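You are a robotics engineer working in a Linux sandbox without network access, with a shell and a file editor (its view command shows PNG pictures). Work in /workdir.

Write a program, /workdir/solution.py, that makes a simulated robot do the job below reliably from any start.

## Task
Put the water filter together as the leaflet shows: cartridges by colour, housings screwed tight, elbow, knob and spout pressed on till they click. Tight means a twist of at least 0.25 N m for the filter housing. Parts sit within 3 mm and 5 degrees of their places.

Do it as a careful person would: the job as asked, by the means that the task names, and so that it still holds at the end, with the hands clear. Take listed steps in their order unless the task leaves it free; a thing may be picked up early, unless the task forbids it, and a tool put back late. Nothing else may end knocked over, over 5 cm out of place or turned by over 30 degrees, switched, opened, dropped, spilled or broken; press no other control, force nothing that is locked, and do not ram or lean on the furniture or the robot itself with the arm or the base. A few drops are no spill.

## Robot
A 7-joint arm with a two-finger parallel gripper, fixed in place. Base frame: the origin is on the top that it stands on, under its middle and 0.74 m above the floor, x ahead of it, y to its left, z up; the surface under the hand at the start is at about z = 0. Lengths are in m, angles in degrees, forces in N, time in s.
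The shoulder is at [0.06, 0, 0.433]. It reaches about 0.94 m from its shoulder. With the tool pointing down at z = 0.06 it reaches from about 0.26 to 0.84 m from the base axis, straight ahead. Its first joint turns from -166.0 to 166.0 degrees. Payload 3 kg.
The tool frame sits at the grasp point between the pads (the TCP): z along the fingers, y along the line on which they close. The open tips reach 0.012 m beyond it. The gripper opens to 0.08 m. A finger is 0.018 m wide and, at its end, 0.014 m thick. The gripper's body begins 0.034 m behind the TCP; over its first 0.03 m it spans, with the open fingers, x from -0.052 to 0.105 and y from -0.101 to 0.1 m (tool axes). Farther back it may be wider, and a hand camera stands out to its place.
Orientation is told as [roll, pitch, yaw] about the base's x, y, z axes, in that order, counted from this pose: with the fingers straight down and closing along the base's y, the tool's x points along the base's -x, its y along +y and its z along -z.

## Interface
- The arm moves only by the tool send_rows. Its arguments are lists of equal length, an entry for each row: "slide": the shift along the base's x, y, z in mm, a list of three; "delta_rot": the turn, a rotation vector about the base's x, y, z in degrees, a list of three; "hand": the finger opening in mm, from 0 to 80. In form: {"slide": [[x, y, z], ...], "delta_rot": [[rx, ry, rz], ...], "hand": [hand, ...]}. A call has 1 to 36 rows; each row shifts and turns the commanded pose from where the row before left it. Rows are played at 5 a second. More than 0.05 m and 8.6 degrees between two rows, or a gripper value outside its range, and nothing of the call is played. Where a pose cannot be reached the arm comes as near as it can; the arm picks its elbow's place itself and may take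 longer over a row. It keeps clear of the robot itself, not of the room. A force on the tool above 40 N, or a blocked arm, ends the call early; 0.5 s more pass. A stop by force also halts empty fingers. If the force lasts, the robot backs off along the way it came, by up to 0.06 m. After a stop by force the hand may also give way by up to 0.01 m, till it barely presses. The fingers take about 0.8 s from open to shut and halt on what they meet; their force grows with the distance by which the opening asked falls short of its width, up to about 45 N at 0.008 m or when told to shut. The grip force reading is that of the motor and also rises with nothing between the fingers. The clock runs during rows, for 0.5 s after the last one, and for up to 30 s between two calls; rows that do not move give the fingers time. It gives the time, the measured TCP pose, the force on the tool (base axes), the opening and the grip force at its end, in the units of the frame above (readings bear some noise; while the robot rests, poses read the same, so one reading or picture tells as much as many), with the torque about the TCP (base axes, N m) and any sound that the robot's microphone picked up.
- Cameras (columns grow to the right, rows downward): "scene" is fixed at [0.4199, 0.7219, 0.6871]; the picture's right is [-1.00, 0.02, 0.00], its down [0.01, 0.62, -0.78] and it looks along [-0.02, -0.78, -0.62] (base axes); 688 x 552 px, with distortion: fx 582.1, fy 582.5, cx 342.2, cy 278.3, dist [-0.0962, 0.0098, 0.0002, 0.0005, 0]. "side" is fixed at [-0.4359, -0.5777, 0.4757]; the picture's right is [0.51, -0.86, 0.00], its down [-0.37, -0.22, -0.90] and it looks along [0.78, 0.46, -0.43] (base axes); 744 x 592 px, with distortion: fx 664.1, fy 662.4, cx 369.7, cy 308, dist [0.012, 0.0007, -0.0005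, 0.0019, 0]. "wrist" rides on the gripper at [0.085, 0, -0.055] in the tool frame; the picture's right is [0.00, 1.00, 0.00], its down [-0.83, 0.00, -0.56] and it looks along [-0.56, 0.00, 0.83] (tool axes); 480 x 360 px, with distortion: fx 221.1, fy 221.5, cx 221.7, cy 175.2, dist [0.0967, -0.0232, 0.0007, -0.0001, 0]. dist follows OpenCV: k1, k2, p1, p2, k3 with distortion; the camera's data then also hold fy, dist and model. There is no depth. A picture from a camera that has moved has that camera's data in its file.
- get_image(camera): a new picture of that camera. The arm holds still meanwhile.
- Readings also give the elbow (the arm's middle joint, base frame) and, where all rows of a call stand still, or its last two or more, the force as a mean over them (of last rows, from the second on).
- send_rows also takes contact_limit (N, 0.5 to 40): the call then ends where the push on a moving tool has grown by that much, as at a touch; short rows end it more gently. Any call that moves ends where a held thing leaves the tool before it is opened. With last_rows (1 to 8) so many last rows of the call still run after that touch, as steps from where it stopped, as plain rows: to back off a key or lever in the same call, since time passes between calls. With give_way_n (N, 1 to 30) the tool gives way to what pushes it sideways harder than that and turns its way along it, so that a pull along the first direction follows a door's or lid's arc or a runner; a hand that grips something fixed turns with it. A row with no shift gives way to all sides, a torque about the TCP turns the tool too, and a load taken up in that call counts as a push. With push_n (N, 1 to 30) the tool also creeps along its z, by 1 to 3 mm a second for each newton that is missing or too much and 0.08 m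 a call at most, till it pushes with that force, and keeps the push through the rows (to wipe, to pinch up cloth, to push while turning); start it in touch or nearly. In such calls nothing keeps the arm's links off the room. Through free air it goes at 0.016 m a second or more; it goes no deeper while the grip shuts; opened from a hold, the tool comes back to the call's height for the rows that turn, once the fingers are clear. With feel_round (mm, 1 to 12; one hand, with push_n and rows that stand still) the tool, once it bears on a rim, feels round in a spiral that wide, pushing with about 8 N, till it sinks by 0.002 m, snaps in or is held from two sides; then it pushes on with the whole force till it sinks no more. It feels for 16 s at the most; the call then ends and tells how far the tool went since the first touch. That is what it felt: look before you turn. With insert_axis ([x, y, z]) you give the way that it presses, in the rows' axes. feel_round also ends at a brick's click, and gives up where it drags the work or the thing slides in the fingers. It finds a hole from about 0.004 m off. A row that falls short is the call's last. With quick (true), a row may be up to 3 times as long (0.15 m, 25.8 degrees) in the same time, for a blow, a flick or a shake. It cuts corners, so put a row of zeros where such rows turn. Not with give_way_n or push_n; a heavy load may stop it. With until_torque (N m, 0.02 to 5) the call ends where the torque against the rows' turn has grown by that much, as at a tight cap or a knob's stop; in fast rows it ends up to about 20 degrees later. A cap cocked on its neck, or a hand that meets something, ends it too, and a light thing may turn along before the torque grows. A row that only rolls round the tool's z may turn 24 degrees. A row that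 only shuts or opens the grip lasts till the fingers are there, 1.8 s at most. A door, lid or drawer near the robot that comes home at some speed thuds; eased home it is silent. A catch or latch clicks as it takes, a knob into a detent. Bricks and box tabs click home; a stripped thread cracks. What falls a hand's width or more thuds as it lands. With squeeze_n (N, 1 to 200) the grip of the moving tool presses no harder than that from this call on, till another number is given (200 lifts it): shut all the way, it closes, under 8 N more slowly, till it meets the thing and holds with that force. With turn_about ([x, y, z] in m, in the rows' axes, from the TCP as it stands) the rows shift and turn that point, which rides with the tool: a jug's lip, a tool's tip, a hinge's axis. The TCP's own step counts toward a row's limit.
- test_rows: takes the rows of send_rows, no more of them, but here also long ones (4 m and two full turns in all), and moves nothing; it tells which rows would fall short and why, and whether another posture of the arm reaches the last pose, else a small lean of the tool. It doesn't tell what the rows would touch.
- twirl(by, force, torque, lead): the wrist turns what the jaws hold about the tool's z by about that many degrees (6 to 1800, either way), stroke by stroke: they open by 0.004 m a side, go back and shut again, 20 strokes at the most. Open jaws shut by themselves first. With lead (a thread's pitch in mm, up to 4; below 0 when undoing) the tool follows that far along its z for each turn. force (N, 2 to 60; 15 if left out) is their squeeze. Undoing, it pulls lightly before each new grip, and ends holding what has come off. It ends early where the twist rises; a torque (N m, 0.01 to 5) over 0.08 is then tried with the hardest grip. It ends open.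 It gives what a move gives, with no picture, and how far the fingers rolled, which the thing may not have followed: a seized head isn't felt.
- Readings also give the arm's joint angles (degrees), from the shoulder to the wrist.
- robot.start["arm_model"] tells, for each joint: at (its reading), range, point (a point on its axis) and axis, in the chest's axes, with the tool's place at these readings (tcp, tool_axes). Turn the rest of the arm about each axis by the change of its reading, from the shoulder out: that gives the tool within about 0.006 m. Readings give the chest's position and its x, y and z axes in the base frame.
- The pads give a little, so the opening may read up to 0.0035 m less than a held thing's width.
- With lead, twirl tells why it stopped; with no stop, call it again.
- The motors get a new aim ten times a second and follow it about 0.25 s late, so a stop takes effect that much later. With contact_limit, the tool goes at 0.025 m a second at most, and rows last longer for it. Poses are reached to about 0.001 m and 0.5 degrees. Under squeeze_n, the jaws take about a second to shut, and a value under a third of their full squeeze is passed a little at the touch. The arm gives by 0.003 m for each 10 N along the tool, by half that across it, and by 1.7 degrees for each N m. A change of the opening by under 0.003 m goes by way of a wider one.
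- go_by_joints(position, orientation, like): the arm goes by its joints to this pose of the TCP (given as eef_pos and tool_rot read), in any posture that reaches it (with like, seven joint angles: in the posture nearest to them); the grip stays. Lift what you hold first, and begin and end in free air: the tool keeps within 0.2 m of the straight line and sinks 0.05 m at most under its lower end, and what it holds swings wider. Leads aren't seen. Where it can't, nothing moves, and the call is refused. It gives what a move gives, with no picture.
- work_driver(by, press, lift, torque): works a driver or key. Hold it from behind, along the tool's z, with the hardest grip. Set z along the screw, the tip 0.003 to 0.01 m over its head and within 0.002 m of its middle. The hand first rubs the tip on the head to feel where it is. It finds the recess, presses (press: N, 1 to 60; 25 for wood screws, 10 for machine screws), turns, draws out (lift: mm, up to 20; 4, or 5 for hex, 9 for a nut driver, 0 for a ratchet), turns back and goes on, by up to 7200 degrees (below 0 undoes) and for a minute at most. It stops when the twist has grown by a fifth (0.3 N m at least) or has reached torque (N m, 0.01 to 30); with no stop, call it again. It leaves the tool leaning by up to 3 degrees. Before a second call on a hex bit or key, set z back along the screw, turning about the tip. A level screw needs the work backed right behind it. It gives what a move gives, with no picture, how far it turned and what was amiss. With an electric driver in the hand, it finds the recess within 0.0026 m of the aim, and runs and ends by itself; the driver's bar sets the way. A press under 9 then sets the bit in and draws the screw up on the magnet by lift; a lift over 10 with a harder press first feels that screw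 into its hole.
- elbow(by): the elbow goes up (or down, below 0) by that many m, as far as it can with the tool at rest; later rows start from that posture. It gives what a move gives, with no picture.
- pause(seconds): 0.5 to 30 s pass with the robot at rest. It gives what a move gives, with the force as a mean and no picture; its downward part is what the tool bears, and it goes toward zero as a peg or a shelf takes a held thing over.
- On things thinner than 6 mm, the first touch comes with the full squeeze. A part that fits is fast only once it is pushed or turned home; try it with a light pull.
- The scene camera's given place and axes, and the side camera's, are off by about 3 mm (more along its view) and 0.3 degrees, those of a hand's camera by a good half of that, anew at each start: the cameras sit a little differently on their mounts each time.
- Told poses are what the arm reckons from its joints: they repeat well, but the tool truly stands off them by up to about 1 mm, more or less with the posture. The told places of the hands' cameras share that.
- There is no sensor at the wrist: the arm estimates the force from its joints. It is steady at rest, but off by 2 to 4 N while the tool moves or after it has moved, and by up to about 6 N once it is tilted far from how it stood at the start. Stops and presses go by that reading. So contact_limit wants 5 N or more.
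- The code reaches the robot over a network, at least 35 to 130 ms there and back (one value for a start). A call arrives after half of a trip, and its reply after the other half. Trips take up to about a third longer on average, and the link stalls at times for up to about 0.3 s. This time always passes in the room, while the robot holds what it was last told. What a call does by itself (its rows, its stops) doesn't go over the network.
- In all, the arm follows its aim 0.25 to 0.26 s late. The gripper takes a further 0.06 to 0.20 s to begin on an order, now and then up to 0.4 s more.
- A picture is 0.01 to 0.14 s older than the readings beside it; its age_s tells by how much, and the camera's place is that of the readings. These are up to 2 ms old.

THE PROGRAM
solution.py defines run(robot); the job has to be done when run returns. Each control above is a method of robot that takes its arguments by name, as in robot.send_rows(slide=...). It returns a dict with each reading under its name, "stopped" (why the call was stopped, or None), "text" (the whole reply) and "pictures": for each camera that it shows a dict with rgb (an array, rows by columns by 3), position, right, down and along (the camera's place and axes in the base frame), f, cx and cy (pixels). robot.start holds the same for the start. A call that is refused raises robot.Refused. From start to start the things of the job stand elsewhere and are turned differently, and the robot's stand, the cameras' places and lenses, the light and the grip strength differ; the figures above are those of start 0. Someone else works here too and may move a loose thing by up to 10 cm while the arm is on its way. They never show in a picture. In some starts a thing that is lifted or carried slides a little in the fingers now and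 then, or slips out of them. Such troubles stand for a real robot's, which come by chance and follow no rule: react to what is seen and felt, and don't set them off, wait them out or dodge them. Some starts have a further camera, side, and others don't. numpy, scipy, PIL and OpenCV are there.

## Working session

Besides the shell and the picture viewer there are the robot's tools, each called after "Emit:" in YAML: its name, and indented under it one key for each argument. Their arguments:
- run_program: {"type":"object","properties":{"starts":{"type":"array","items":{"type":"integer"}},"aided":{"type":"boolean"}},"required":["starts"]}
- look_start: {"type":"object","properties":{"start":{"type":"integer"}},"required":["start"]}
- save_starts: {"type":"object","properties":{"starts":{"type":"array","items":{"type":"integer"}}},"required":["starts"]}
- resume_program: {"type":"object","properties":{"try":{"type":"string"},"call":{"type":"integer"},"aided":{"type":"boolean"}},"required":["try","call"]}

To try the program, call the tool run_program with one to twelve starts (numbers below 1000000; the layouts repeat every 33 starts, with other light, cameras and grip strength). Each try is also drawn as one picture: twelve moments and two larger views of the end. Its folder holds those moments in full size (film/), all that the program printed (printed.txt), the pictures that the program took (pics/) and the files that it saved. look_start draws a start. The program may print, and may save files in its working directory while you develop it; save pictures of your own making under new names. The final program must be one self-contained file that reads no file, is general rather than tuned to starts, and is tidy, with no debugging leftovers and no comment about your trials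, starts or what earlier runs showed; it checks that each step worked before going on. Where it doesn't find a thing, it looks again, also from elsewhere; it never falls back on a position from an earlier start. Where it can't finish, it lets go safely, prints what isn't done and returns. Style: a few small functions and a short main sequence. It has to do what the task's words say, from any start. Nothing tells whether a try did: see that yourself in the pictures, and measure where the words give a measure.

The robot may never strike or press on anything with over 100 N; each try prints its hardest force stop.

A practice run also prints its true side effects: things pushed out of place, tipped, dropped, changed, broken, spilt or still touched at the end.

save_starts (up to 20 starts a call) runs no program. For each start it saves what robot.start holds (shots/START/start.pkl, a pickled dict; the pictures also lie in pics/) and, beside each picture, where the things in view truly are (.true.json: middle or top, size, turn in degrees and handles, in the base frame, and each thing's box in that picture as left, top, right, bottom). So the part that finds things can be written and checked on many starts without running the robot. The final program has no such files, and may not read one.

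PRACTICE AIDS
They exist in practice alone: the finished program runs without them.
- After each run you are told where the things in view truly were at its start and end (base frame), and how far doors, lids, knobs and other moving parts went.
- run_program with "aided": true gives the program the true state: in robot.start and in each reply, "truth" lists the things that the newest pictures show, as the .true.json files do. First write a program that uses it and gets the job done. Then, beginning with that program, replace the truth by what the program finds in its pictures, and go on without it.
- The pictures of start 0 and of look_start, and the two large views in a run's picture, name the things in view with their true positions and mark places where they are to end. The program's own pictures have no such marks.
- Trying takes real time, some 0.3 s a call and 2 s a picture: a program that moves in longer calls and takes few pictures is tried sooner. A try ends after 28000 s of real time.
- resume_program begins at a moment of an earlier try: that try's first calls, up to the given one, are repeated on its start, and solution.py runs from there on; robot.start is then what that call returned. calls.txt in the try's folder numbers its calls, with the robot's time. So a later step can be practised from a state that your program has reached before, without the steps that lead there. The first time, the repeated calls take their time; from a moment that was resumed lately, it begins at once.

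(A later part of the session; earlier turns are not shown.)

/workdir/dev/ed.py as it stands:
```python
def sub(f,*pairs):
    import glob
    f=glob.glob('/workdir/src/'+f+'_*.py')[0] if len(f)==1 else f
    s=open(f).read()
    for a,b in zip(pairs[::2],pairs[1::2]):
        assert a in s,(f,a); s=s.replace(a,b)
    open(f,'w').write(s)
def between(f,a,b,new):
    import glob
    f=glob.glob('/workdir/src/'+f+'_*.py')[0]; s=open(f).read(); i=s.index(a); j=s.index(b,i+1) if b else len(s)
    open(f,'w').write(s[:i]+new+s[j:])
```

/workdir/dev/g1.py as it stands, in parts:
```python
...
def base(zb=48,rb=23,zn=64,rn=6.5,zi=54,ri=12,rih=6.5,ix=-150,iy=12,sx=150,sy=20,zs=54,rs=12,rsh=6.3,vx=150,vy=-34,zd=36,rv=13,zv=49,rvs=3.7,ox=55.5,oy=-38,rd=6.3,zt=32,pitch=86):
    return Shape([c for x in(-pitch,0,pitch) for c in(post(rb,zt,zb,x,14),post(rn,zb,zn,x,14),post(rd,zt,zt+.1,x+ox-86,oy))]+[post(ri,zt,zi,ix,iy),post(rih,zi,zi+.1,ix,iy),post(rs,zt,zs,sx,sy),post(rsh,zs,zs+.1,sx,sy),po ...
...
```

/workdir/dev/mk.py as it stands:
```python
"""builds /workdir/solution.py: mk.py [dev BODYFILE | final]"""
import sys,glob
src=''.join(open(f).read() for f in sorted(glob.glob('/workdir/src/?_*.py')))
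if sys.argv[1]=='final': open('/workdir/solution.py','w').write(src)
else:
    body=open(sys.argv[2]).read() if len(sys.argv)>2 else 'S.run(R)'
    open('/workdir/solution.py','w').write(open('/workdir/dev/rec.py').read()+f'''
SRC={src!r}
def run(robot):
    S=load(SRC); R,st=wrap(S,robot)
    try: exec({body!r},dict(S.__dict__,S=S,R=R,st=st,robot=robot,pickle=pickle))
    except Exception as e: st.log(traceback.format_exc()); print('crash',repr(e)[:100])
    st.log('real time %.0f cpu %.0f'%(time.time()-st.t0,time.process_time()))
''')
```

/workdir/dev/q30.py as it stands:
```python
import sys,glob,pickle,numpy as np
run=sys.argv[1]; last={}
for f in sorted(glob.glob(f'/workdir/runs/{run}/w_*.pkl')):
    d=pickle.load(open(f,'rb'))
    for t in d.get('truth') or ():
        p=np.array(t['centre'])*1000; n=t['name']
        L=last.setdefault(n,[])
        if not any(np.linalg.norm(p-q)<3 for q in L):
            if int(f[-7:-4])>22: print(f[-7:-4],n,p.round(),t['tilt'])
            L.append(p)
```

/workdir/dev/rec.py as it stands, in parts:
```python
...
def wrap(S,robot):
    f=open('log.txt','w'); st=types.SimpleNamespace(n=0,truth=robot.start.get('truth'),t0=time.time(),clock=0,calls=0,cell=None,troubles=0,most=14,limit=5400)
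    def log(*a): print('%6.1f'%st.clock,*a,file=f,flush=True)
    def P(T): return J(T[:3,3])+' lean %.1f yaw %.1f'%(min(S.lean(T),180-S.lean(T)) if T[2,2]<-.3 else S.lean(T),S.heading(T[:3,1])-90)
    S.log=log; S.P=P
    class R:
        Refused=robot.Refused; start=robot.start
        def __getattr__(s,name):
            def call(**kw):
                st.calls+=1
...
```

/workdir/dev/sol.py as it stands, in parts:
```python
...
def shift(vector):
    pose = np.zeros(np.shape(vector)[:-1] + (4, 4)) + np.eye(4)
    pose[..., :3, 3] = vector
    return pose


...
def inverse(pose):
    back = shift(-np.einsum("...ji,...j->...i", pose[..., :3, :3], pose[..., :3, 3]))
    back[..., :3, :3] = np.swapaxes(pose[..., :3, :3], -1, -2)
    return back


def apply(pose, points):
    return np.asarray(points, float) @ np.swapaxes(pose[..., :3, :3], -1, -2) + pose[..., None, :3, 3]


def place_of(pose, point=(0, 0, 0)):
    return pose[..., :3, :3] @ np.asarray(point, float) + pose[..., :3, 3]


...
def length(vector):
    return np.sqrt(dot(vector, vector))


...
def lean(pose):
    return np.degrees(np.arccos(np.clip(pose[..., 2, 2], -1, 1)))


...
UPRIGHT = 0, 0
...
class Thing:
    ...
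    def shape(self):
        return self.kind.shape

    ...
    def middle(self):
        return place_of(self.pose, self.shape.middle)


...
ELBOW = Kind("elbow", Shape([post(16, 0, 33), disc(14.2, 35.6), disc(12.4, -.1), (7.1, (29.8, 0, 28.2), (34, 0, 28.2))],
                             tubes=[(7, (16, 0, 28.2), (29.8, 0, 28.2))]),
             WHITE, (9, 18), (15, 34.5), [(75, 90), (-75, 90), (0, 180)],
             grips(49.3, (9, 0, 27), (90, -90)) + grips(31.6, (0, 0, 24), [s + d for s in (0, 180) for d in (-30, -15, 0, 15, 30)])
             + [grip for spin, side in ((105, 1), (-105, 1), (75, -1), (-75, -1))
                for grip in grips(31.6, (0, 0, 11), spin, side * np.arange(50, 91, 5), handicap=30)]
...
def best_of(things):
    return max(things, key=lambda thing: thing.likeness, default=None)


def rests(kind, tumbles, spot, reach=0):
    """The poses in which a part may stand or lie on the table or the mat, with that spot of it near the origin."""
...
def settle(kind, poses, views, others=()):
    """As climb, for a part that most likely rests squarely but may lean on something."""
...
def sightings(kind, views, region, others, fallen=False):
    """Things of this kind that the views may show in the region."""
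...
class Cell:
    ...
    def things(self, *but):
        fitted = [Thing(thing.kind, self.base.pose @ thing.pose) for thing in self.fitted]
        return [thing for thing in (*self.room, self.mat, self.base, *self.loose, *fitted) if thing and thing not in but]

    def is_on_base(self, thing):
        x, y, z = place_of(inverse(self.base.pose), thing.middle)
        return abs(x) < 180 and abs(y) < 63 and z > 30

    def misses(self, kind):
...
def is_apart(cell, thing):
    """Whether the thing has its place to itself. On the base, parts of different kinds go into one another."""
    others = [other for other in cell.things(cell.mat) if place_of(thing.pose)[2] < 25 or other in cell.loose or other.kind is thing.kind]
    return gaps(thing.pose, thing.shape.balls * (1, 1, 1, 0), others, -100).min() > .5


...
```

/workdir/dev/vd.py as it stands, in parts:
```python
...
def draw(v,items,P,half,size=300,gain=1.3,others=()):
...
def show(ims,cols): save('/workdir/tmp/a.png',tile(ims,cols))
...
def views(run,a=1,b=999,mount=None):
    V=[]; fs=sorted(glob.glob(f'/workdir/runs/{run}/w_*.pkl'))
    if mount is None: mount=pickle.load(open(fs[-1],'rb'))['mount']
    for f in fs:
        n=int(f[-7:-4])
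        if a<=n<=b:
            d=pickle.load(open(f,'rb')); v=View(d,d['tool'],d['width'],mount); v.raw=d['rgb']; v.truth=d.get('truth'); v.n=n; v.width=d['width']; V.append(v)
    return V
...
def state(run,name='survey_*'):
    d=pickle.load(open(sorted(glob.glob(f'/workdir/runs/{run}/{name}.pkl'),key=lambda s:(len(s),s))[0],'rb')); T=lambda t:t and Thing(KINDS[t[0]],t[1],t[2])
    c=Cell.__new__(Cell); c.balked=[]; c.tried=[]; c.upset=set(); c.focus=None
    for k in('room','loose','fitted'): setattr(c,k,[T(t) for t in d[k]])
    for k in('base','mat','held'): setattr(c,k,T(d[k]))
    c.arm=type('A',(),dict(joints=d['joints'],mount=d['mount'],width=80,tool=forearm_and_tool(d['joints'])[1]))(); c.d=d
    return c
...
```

```bash
cd /workdir/dev; export OMP_NUM_THREADS=1; python3 q30.py 026_start144 | grep elbow; awk '$1>=245 && $1<=420' ../runs/026_start144/log.txt | grep "elbow\|view" | cut -c1-170 | uniq | awk '/view/{printf "%s ",$4;next}{print}' | head -30; echo; python3 q30.py 026_start136 | grep "elbow\|screen"; awk '$1>=195 && $1<=1045' ../runs/026_start136/log.txt | grep "scrutinise  <elbow\|TROUBLE\|DROP\|pick" | cut -c1-170 | head -40
```

```text
060 inlet elbow [218. -61.  18.] 0
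071 inlet elbow [ -1. 399.  50.] 0
54 55 56 57  265.9 >> choose  elbow -150.0 12.0 45.0 lean 0.0 yaw 90.0  -> <elbow 195.0 -114.4 0.1 lean 0.0 yaw -9.7 L0.69> (0s)
58 59  278.9 >> scrutinise  <elbow 195.0 -114.4 0.1 lean 0.0 yaw -9.7 L0.69> -> <elbow 195.1 -113.7 0.1 lean 0.0 yaw -10.1 L0.73>  (2s)
 278.9 >> plan_grip  <elbow 195.1 -113.7 0.1 lean 0.0 yaw -10.1 L0.69>  -> 1.4 -0.4 26.6 lean 30.0 yaw -195.0 31.60 -32.7 17.5 -2.5 164.0 -9.2 28.4 -181.0 (1s)
60 61  285.4 TROUBLE the elbow is not where it was
62 63 64 65 66  307.9 >> scrutinise  <elbow 208.7 -60.5 0.1 lean 0.0 yaw -10.4 L0.68> -> <elbow 208.7 -60.1 0.1 lean 0.0 yaw -10.1 L0.70>  (1s)
 307.9       <elbow 208.7 -60.1 0.1 lean 0.0 yaw -10.1 L0.70>
 307.9 >> find_again  <elbow 195.0 -113.7 0.0 lean 0.0 yaw -10.1 L0.69> ->  (7s)
 307.9 >> choose  elbow -150.0 12.0 45.0 lean 0.0 yaw 90.0  -> <elbow 208.7 -60.1 0.1 lean 0.0 yaw -10.1 L0.70> (0s)
67 68  314.6 >> scrutinise  <elbow 208.7 -60.1 0.1 lean 0.0 yaw -10.1 L0.70> -> <elbow 209.0 -60.4 0.1 lean 0.0 yaw -10.5 L0.70>  (1s)
 314.6 >> plan_grip  <elbow 209.0 -60.4 0.1 lean 0.0 yaw -10.5 L0.70>  -> 1.9 -0.5 26.3 lean 40.0 yaw -15.0 31.60 -21.5 23.3 -1.6 156.8 3.3 40.0 -1.0 (1s)
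69 70  331.0 >> pick  <elbow 209.1 -60.6 0.1 lean 0.0 yaw -10.3 L0.70> 1.9 -0.5 26.3 lean 40.0 yaw -15.0 31.60 -21.5 23.3 -1.6 156.8 3.3 40.0 -1.0  ->  (1s)
 340.0 DROP elbow -0.9 392.1 157.8 lean 39.5 yaw 71.3
71 72 73 74 75  365.4 >> scrutinise  <elbow -1.7 389.1 32.1 lean 0.0 yaw 87.0 L0.65> -> <elbow -2.0 388.4 0.1 lean 0.0 yaw -102.8 L0.14>  (1s)
76 77  369.7 >> scrutinise  <elbow -1.7 389.1 32.1 lean 0.0 yaw 86.9 L0.65> -> <elbow 5.0 383.9 8.1 lean 0.0 yaw -255.8 L0.09>  (1s)
78 79  375.5 >> scrutinise  <elbow 187.5 220.5 32.1 lean 0.0 yaw -91.8 L0.35> -> <elbow 180.3 212.5 8.1 lean 0.0 yaw -99.3 L-0.04>  (1s)
80 81  379.8 >> scrutinise  <elbow 175.3 240.5 40.1 lean 0.0 yaw -90.8 L0.33> -> <elbow 170.5 231.9 16.0 lean 90.0 yaw 81.6 L0.03>  (1s)
 379.8 >> find_again  <elbow -1.2 390.5 0.0 lean 0.2 yaw 86.4 L0.00> ->  (11s)
82 83 84 85 86 87 88 89 90 91 92 93 94 95 96 97 98 
040 inlet screen [ 264. -129.   10.] 71
049 inlet screen [388. 518. 122.] 1
050 inlet screen [391. 460.  74.] 10
051 inlet screen [391. 462.  52.] 0
062 inlet elbow [446. 581.  21.] 135
245 inlet elbow [450. 584.  18.] 180
254 inlet elbow [392. 294. 120.] 180
255 inlet elbow [416. 294.  53.] 175
256 inlet elbow [414. 295.  18.] 180
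260 inlet elbow [430. 334. 116.] 105
261 inlet elbow [412. 304.  53.] 104
262 inlet elbow [412. 311.  14.] 90
266 inlet elbow [416. 351. 102.] 15
267 inlet elbow [411. 297.  57.] 18
268 inlet elbow [413. 298.  18.] 0
272 inlet elbow [391. 454. 166.] 0
273 inlet elbow [392. 453.  95.] 1
274 inlet elbow [391. 453.  63.] 0
 214.4 TROUBLE the hand fell short
 252.1 >> scrutinise  <elbow 301.9 -87.8 0.1 lean 0.0 yaw -152.8 L0.69> -> <elbow 302.6 -88.1 0.1 lean 0.0 yaw -153.9 L0.63>  (2s)
 268.7 >> pick  <elbow 302.6 -88.1 0.0 lean 0.0 yaw -153.6 L0.69> 9.0 1.0 29.8 lean 20.0 yaw 90.0 49.30 -40.7 15.9 12.7 163.0 25.0 19.5 11.0  ->  (0s)
 275.4 DROP elbow 416.4 456.4 172.9 lean 20.1 yaw 3.6
 277.7 TROUBLE dropped on purpose
 301.0 >> scrutinise  <elbow 390.5 463.7 44.4 lean 0.0 yaw -86.1 L0.45> -> <elbow 389.3 468.4 63.4 lean 0.0 yaw -94.3 L-0.15>  (1s)
 306.7 >> scrutinise  <elbow 468.5 258.4 0.1 lean 0.0 yaw -99.7 L0.43> -> <elbow 472.5 255.7 35.7 lean 0.0 yaw 73.8 L0.18>  (1s)
 311.7 >> scrutinise  <elbow 468.5 258.4 0.1 lean 0.0 yaw -99.7 L0.43> -> <elbow 473.8 252.3 35.7 lean 0.0 yaw 76.6 L0.19>  (2s)
 318.2 >> scrutinise  <elbow 73.9 399.1 39.5 lean 0.0 yaw -178.7 L0.28> -> <elbow 83.8 431.0 29.7 lean 93.3 yaw -92.0 L0.45>  (2s)
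 324.0 >> scrutinise  <elbow 83.8 431.0 29.7 lean 93.3 yaw -92.0 L0.45> -> <elbow 87.8 430.4 24.0 lean 90.0 yaw -83.5 L0.31>  (1s)
 324.0 TROUBLE the elbow is not where it was
 344.5 >> scrutinise  <elbow 83.8 431.0 29.7 lean 93.3 yaw -92.0 L0.45> -> <elbow 80.7 432.5 16.0 lean 90.0 yaw -88.2 L0.10>  (1s)
 349.5 >> scrutinise  <elbow 301.4 296.4 0.1 lean 0.0 yaw -59.1 L0.44> -> <elbow 295.9 294.9 0.1 lean 0.0 yaw 43.8 L0.17>  (1s)
 353.9 >> scrutinise  <elbow 303.5 301.8 39.5 lean 0.0 yaw -231.6 L0.43> -> <elbow 294.1 285.7 43.5 lean 20.0 yaw -130.0 L0.23>  (1s)
 358.4 >> scrutinise  <elbow 295.3 308.8 8.1 lean 0.0 yaw 81.4 L0.38> -> <elbow 289.5 305.7 0.1 lean 0.0 yaw 20.5 L0.16>  (1s)
 362.6 >> scrutinise  <elbow 302.0 297.7 0.1 lean 0.0 yaw 81.3 L0.37> -> <elbow 306.1 291.9 0.1 lean 0.0 yaw 62.2 L0.16>  (1s)
 367.2 >> scrutinise  <elbow 369.1 316.6 31.5 lean 0.0 yaw -54.6 L0.37> -> <elbow 368.0 306.9 7.1 lean 21.7 yaw -192.9 L0.27>  (1s)
 372.9 >> scrutinise  <elbow 280.0 338.6 31.5 lean 0.0 yaw 88.1 L0.36> -> <elbow 289.4 337.7 0.1 lean 0.0 yaw -36.2 L0.21>  (2s)
 378.1 >> scrutinise  <elbow 370.1 310.9 31.5 lean 0.0 yaw -49.6 L0.35> -> <elbow 370.4 318.3 0.1 lean 0.0 yaw -180.9 L0.13>  (1s)
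 383.4 >> scrutinise  <elbow 290.3 356.2 0.1 lean 0.0 yaw -54.7 L0.31> -> <elbow 299.4 350.9 43.7 lean 0.0 yaw -249.4 L0.21>  (1s)
 580.2 >> scrutinise  <elbow 83.8 431.0 29.7 lean 93.3 yaw -92.0 L0.45> -> <elbow 64.5 417.8 23.7 lean 79.3 yaw 28.4 L0.39>  (2s)
 608.0 TROUBLE go_by_joints was refused: it found no way there; nothing moved
 670.1 >> scrutinise  <elbow 83.8 431.0 29.7 lean 93.3 yaw -92.0 L0.45> -> <elbow 81.6 433.2 16.0 lean 90.0 yaw -88.1 L0.07>  (2s)
 677.5 >> scrutinise  <elbow 455.2 572.4 3.3 lean 30.6 yaw -242.8 L0.42> -> <elbow 468.6 574.4 24.0 lean 90.0 yaw -185.6 L0.28>  (2s)
 684.4 >> scrutinise  <elbow 444.2 569.1 0.1 lean 0.0 yaw -240.7 L0.38> -> <elbow 437.2 569.4 34.5 lean 65.9 yaw -29.0 L0.46>  (2s)
 690.3 >> scrutinise  <elbow 437.2 569.4 34.5 lean 65.9 yaw -29.0 L0.46> -> <elbow 457.9 577.6 43.7 lean 0.0 yaw -51.2 L0.25>  (2s)
 690.3 TROUBLE the elbow is not where it was
 713.2 >> scrutinise  <elbow 437.2 569.4 34.5 lean 65.9 yaw -29.0 L0.45> -> <elbow 443.5 568.6 -4.7 lean 10.8 yaw -257.6 L0.35>  (2s)
 920.0 >> scrutinise  <elbow 443.5 568.6 -4.7 lean 10.8 yaw -257.6 L0.45> -> <elbow 442.0 571.8 29.7 lean 22.6 yaw -76.3 L0.41>  (2s)
 926.0 >> scrutinise  <elbow 437.2 569.4 34.5 lean 65.9 yaw -29.0 L0.45> -> <elbow 439.3 566.7 24.0 lean 90.0 yaw 41.7 L0.29>  (2s)
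 953.1 TROUBLE go_by_joints was refused: it found no way there; nothing moved
1017.2 >> scrutinise  <elbow 443.5 568.6 -4.7 lean 10.8 yaw -257.6 L0.45> -> <elbow 438.2 569.8 35.3 lean 37.4 yaw -73.6 L0.47>  (2s)
1023.2 >> scrutinise  <elbow 438.2 569.8 35.3 lean 37.4 yaw -73.6 L0.47> -> <elbow 445.6 568.6 38.1 lean 33.3 yaw -65.5 L0.40>  (2s)
1041.6 TROUBLE the grip missed the elbow
```

```bash
cd /workdir/dev; export OMP_NUM_THREADS=1; python3 - <<'E'
from ed import *
sub('g','''        x, y, z = place_of(inverse(self.base.pose), thing.middle)
        return abs(x) < 180 and abs(y) < 63 and z > 30
''','''        x, y, _ = place_of(inverse(self.base.pose), thing.middle)
        return abs(x) < 190 and abs(y) < 72 and apply(thing.pose, thing.shape.rims)[:, 2].min() > 24
''')
sub('b','[(75, 90), (-75, 90), (0, 180)]','[(75, 90), (-75, 90), (70, 135), (-70, 135), (0, 180)]')
sub('h','''    """Whether the thing has its place to itself. On the base, parts of different kinds go into one another."""
    others = [other for other in cell.things(cell.mat) if place_of(thing.pose)[2] < 25 or other in cell.loose or other.kind is thing.kind]
''','''    """Whether the thing has its place to itself. Upright on the base, parts of different kinds go into one another."""
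    nests = place_of(thing.pose)[2] > 25 and (lean(thing.pose) < 30 or lean(thing.pose) > 150)
    others = [other for other in cell.things(cell.mat) if not nests or other in cell.loose or other.kind is thing.kind]
''')
E
cat > q37.py <<'E'
from vd import *
import time
run='026_start136'; c=state(run,'fit_01'); c.loose=[t for t in c.loose if t.kind is not ELBOW]
V=views(run,62,66); print([v.n for v in V])
t0=time.time()
for t in sightings(ELBOW,V,(np.array([416,456,0.]),200),c.things(),True): print(place_of(t.pose,t.shape.middle).round(),lean(t.pose).round(),round(t.likeness,2),is_apart(c,t))
print(time.time()-t0)
V=[v for v in views(run,236,246) if length(place_of(v.pose)-(446,581,0))<330][-2:]
for tb in (UPRIGHT,*ELBOW.tumbles):
    t=settle(ELBOW,shift((446,581,0))@rests(ELBOW,[tb],18*Z,8),V); print(tb,t.middle.round(),lean(t.pose).round(),round(t.likeness,2))
E
timeout 200 python3 q37.py
```

```text
[62, 63, 64, 65, 66]
[464. 239.  18.] 0.0 0.36 True
[464. 241.  18.] 0.0 0.36 True
[463. 241.  18.] 0.0 0.37 True
[448. 592.  18.] 0.0 0.23 True
3.295606851577759
(0, 0) [445. 591.  11.] 17.0 0.45
(75, 90) [441. 587.  12.] 90.0 0.29
(-75, 90) [447. 591.  20.] 90.0 0.28
(70, 135) [444. 591.  19.] 135.0 0.4
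(-70, 135) [444. 592.  21.] 163.0 0.37
(0, 180) [446. 593.  18.] 180.0 0.61
```

```bash
cd /workdir/dev; export OMP_NUM_THREADS=1; cat > q37.py <<'E'
from vd import *
run='026_start136'
V=[v for v in views(run,150,243) if length(place_of(v.pose)-(446,581,0))<260][:4]; print([v.n for v in V])
R=[]
for tb in (UPRIGHT,*ELBOW.tumbles):
    t=settle(ELBOW,shift((446,581,0))@rests(ELBOW,[tb],18*Z,8),V[:2]); print(tb,t.middle.round(),lean(t.pose).round(),round(t.likeness,2)); R.append(t)
t=best_of(R)
show([draw(v,[],t.middle,45,240) for v in V]+[draw(v,[(t.shape,t.pose)],t.middle,45,240) for v in V],4)
E
timeout 200 python3 q37.py
```

```text
[162, 163, 164, 165]
(0, 0) [446. 591.  12.] 24.0 0.3
(75, 90) [440. 590.  21.] 122.0 0.41
(-75, 90) [454. 598.  20.] 90.0 0.25
(70, 135) [441. 588.  19.] 135.0 0.59
(-70, 135) [448. 593.  27.] 135.0 0.26
(0, 180) [445. 594.  18.] 180.0 0.06
```

View /workdir/tmp/a.png

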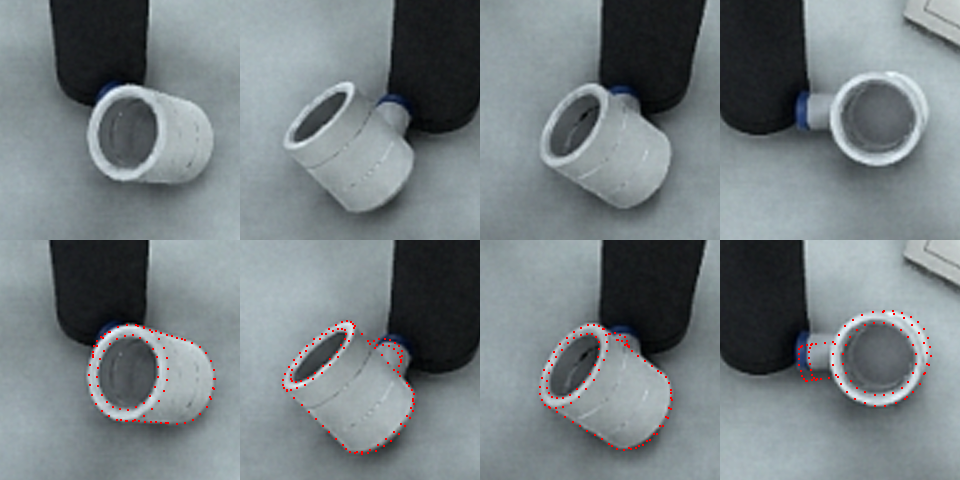

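```bash
cd /workdir/dev; cp -r ../src ../src_backup_0320; sed -i 's/most=14,limit=5400/most=16,limit=3900/' rec.py; python3 mk.py dev
```

```text
(no output)
```

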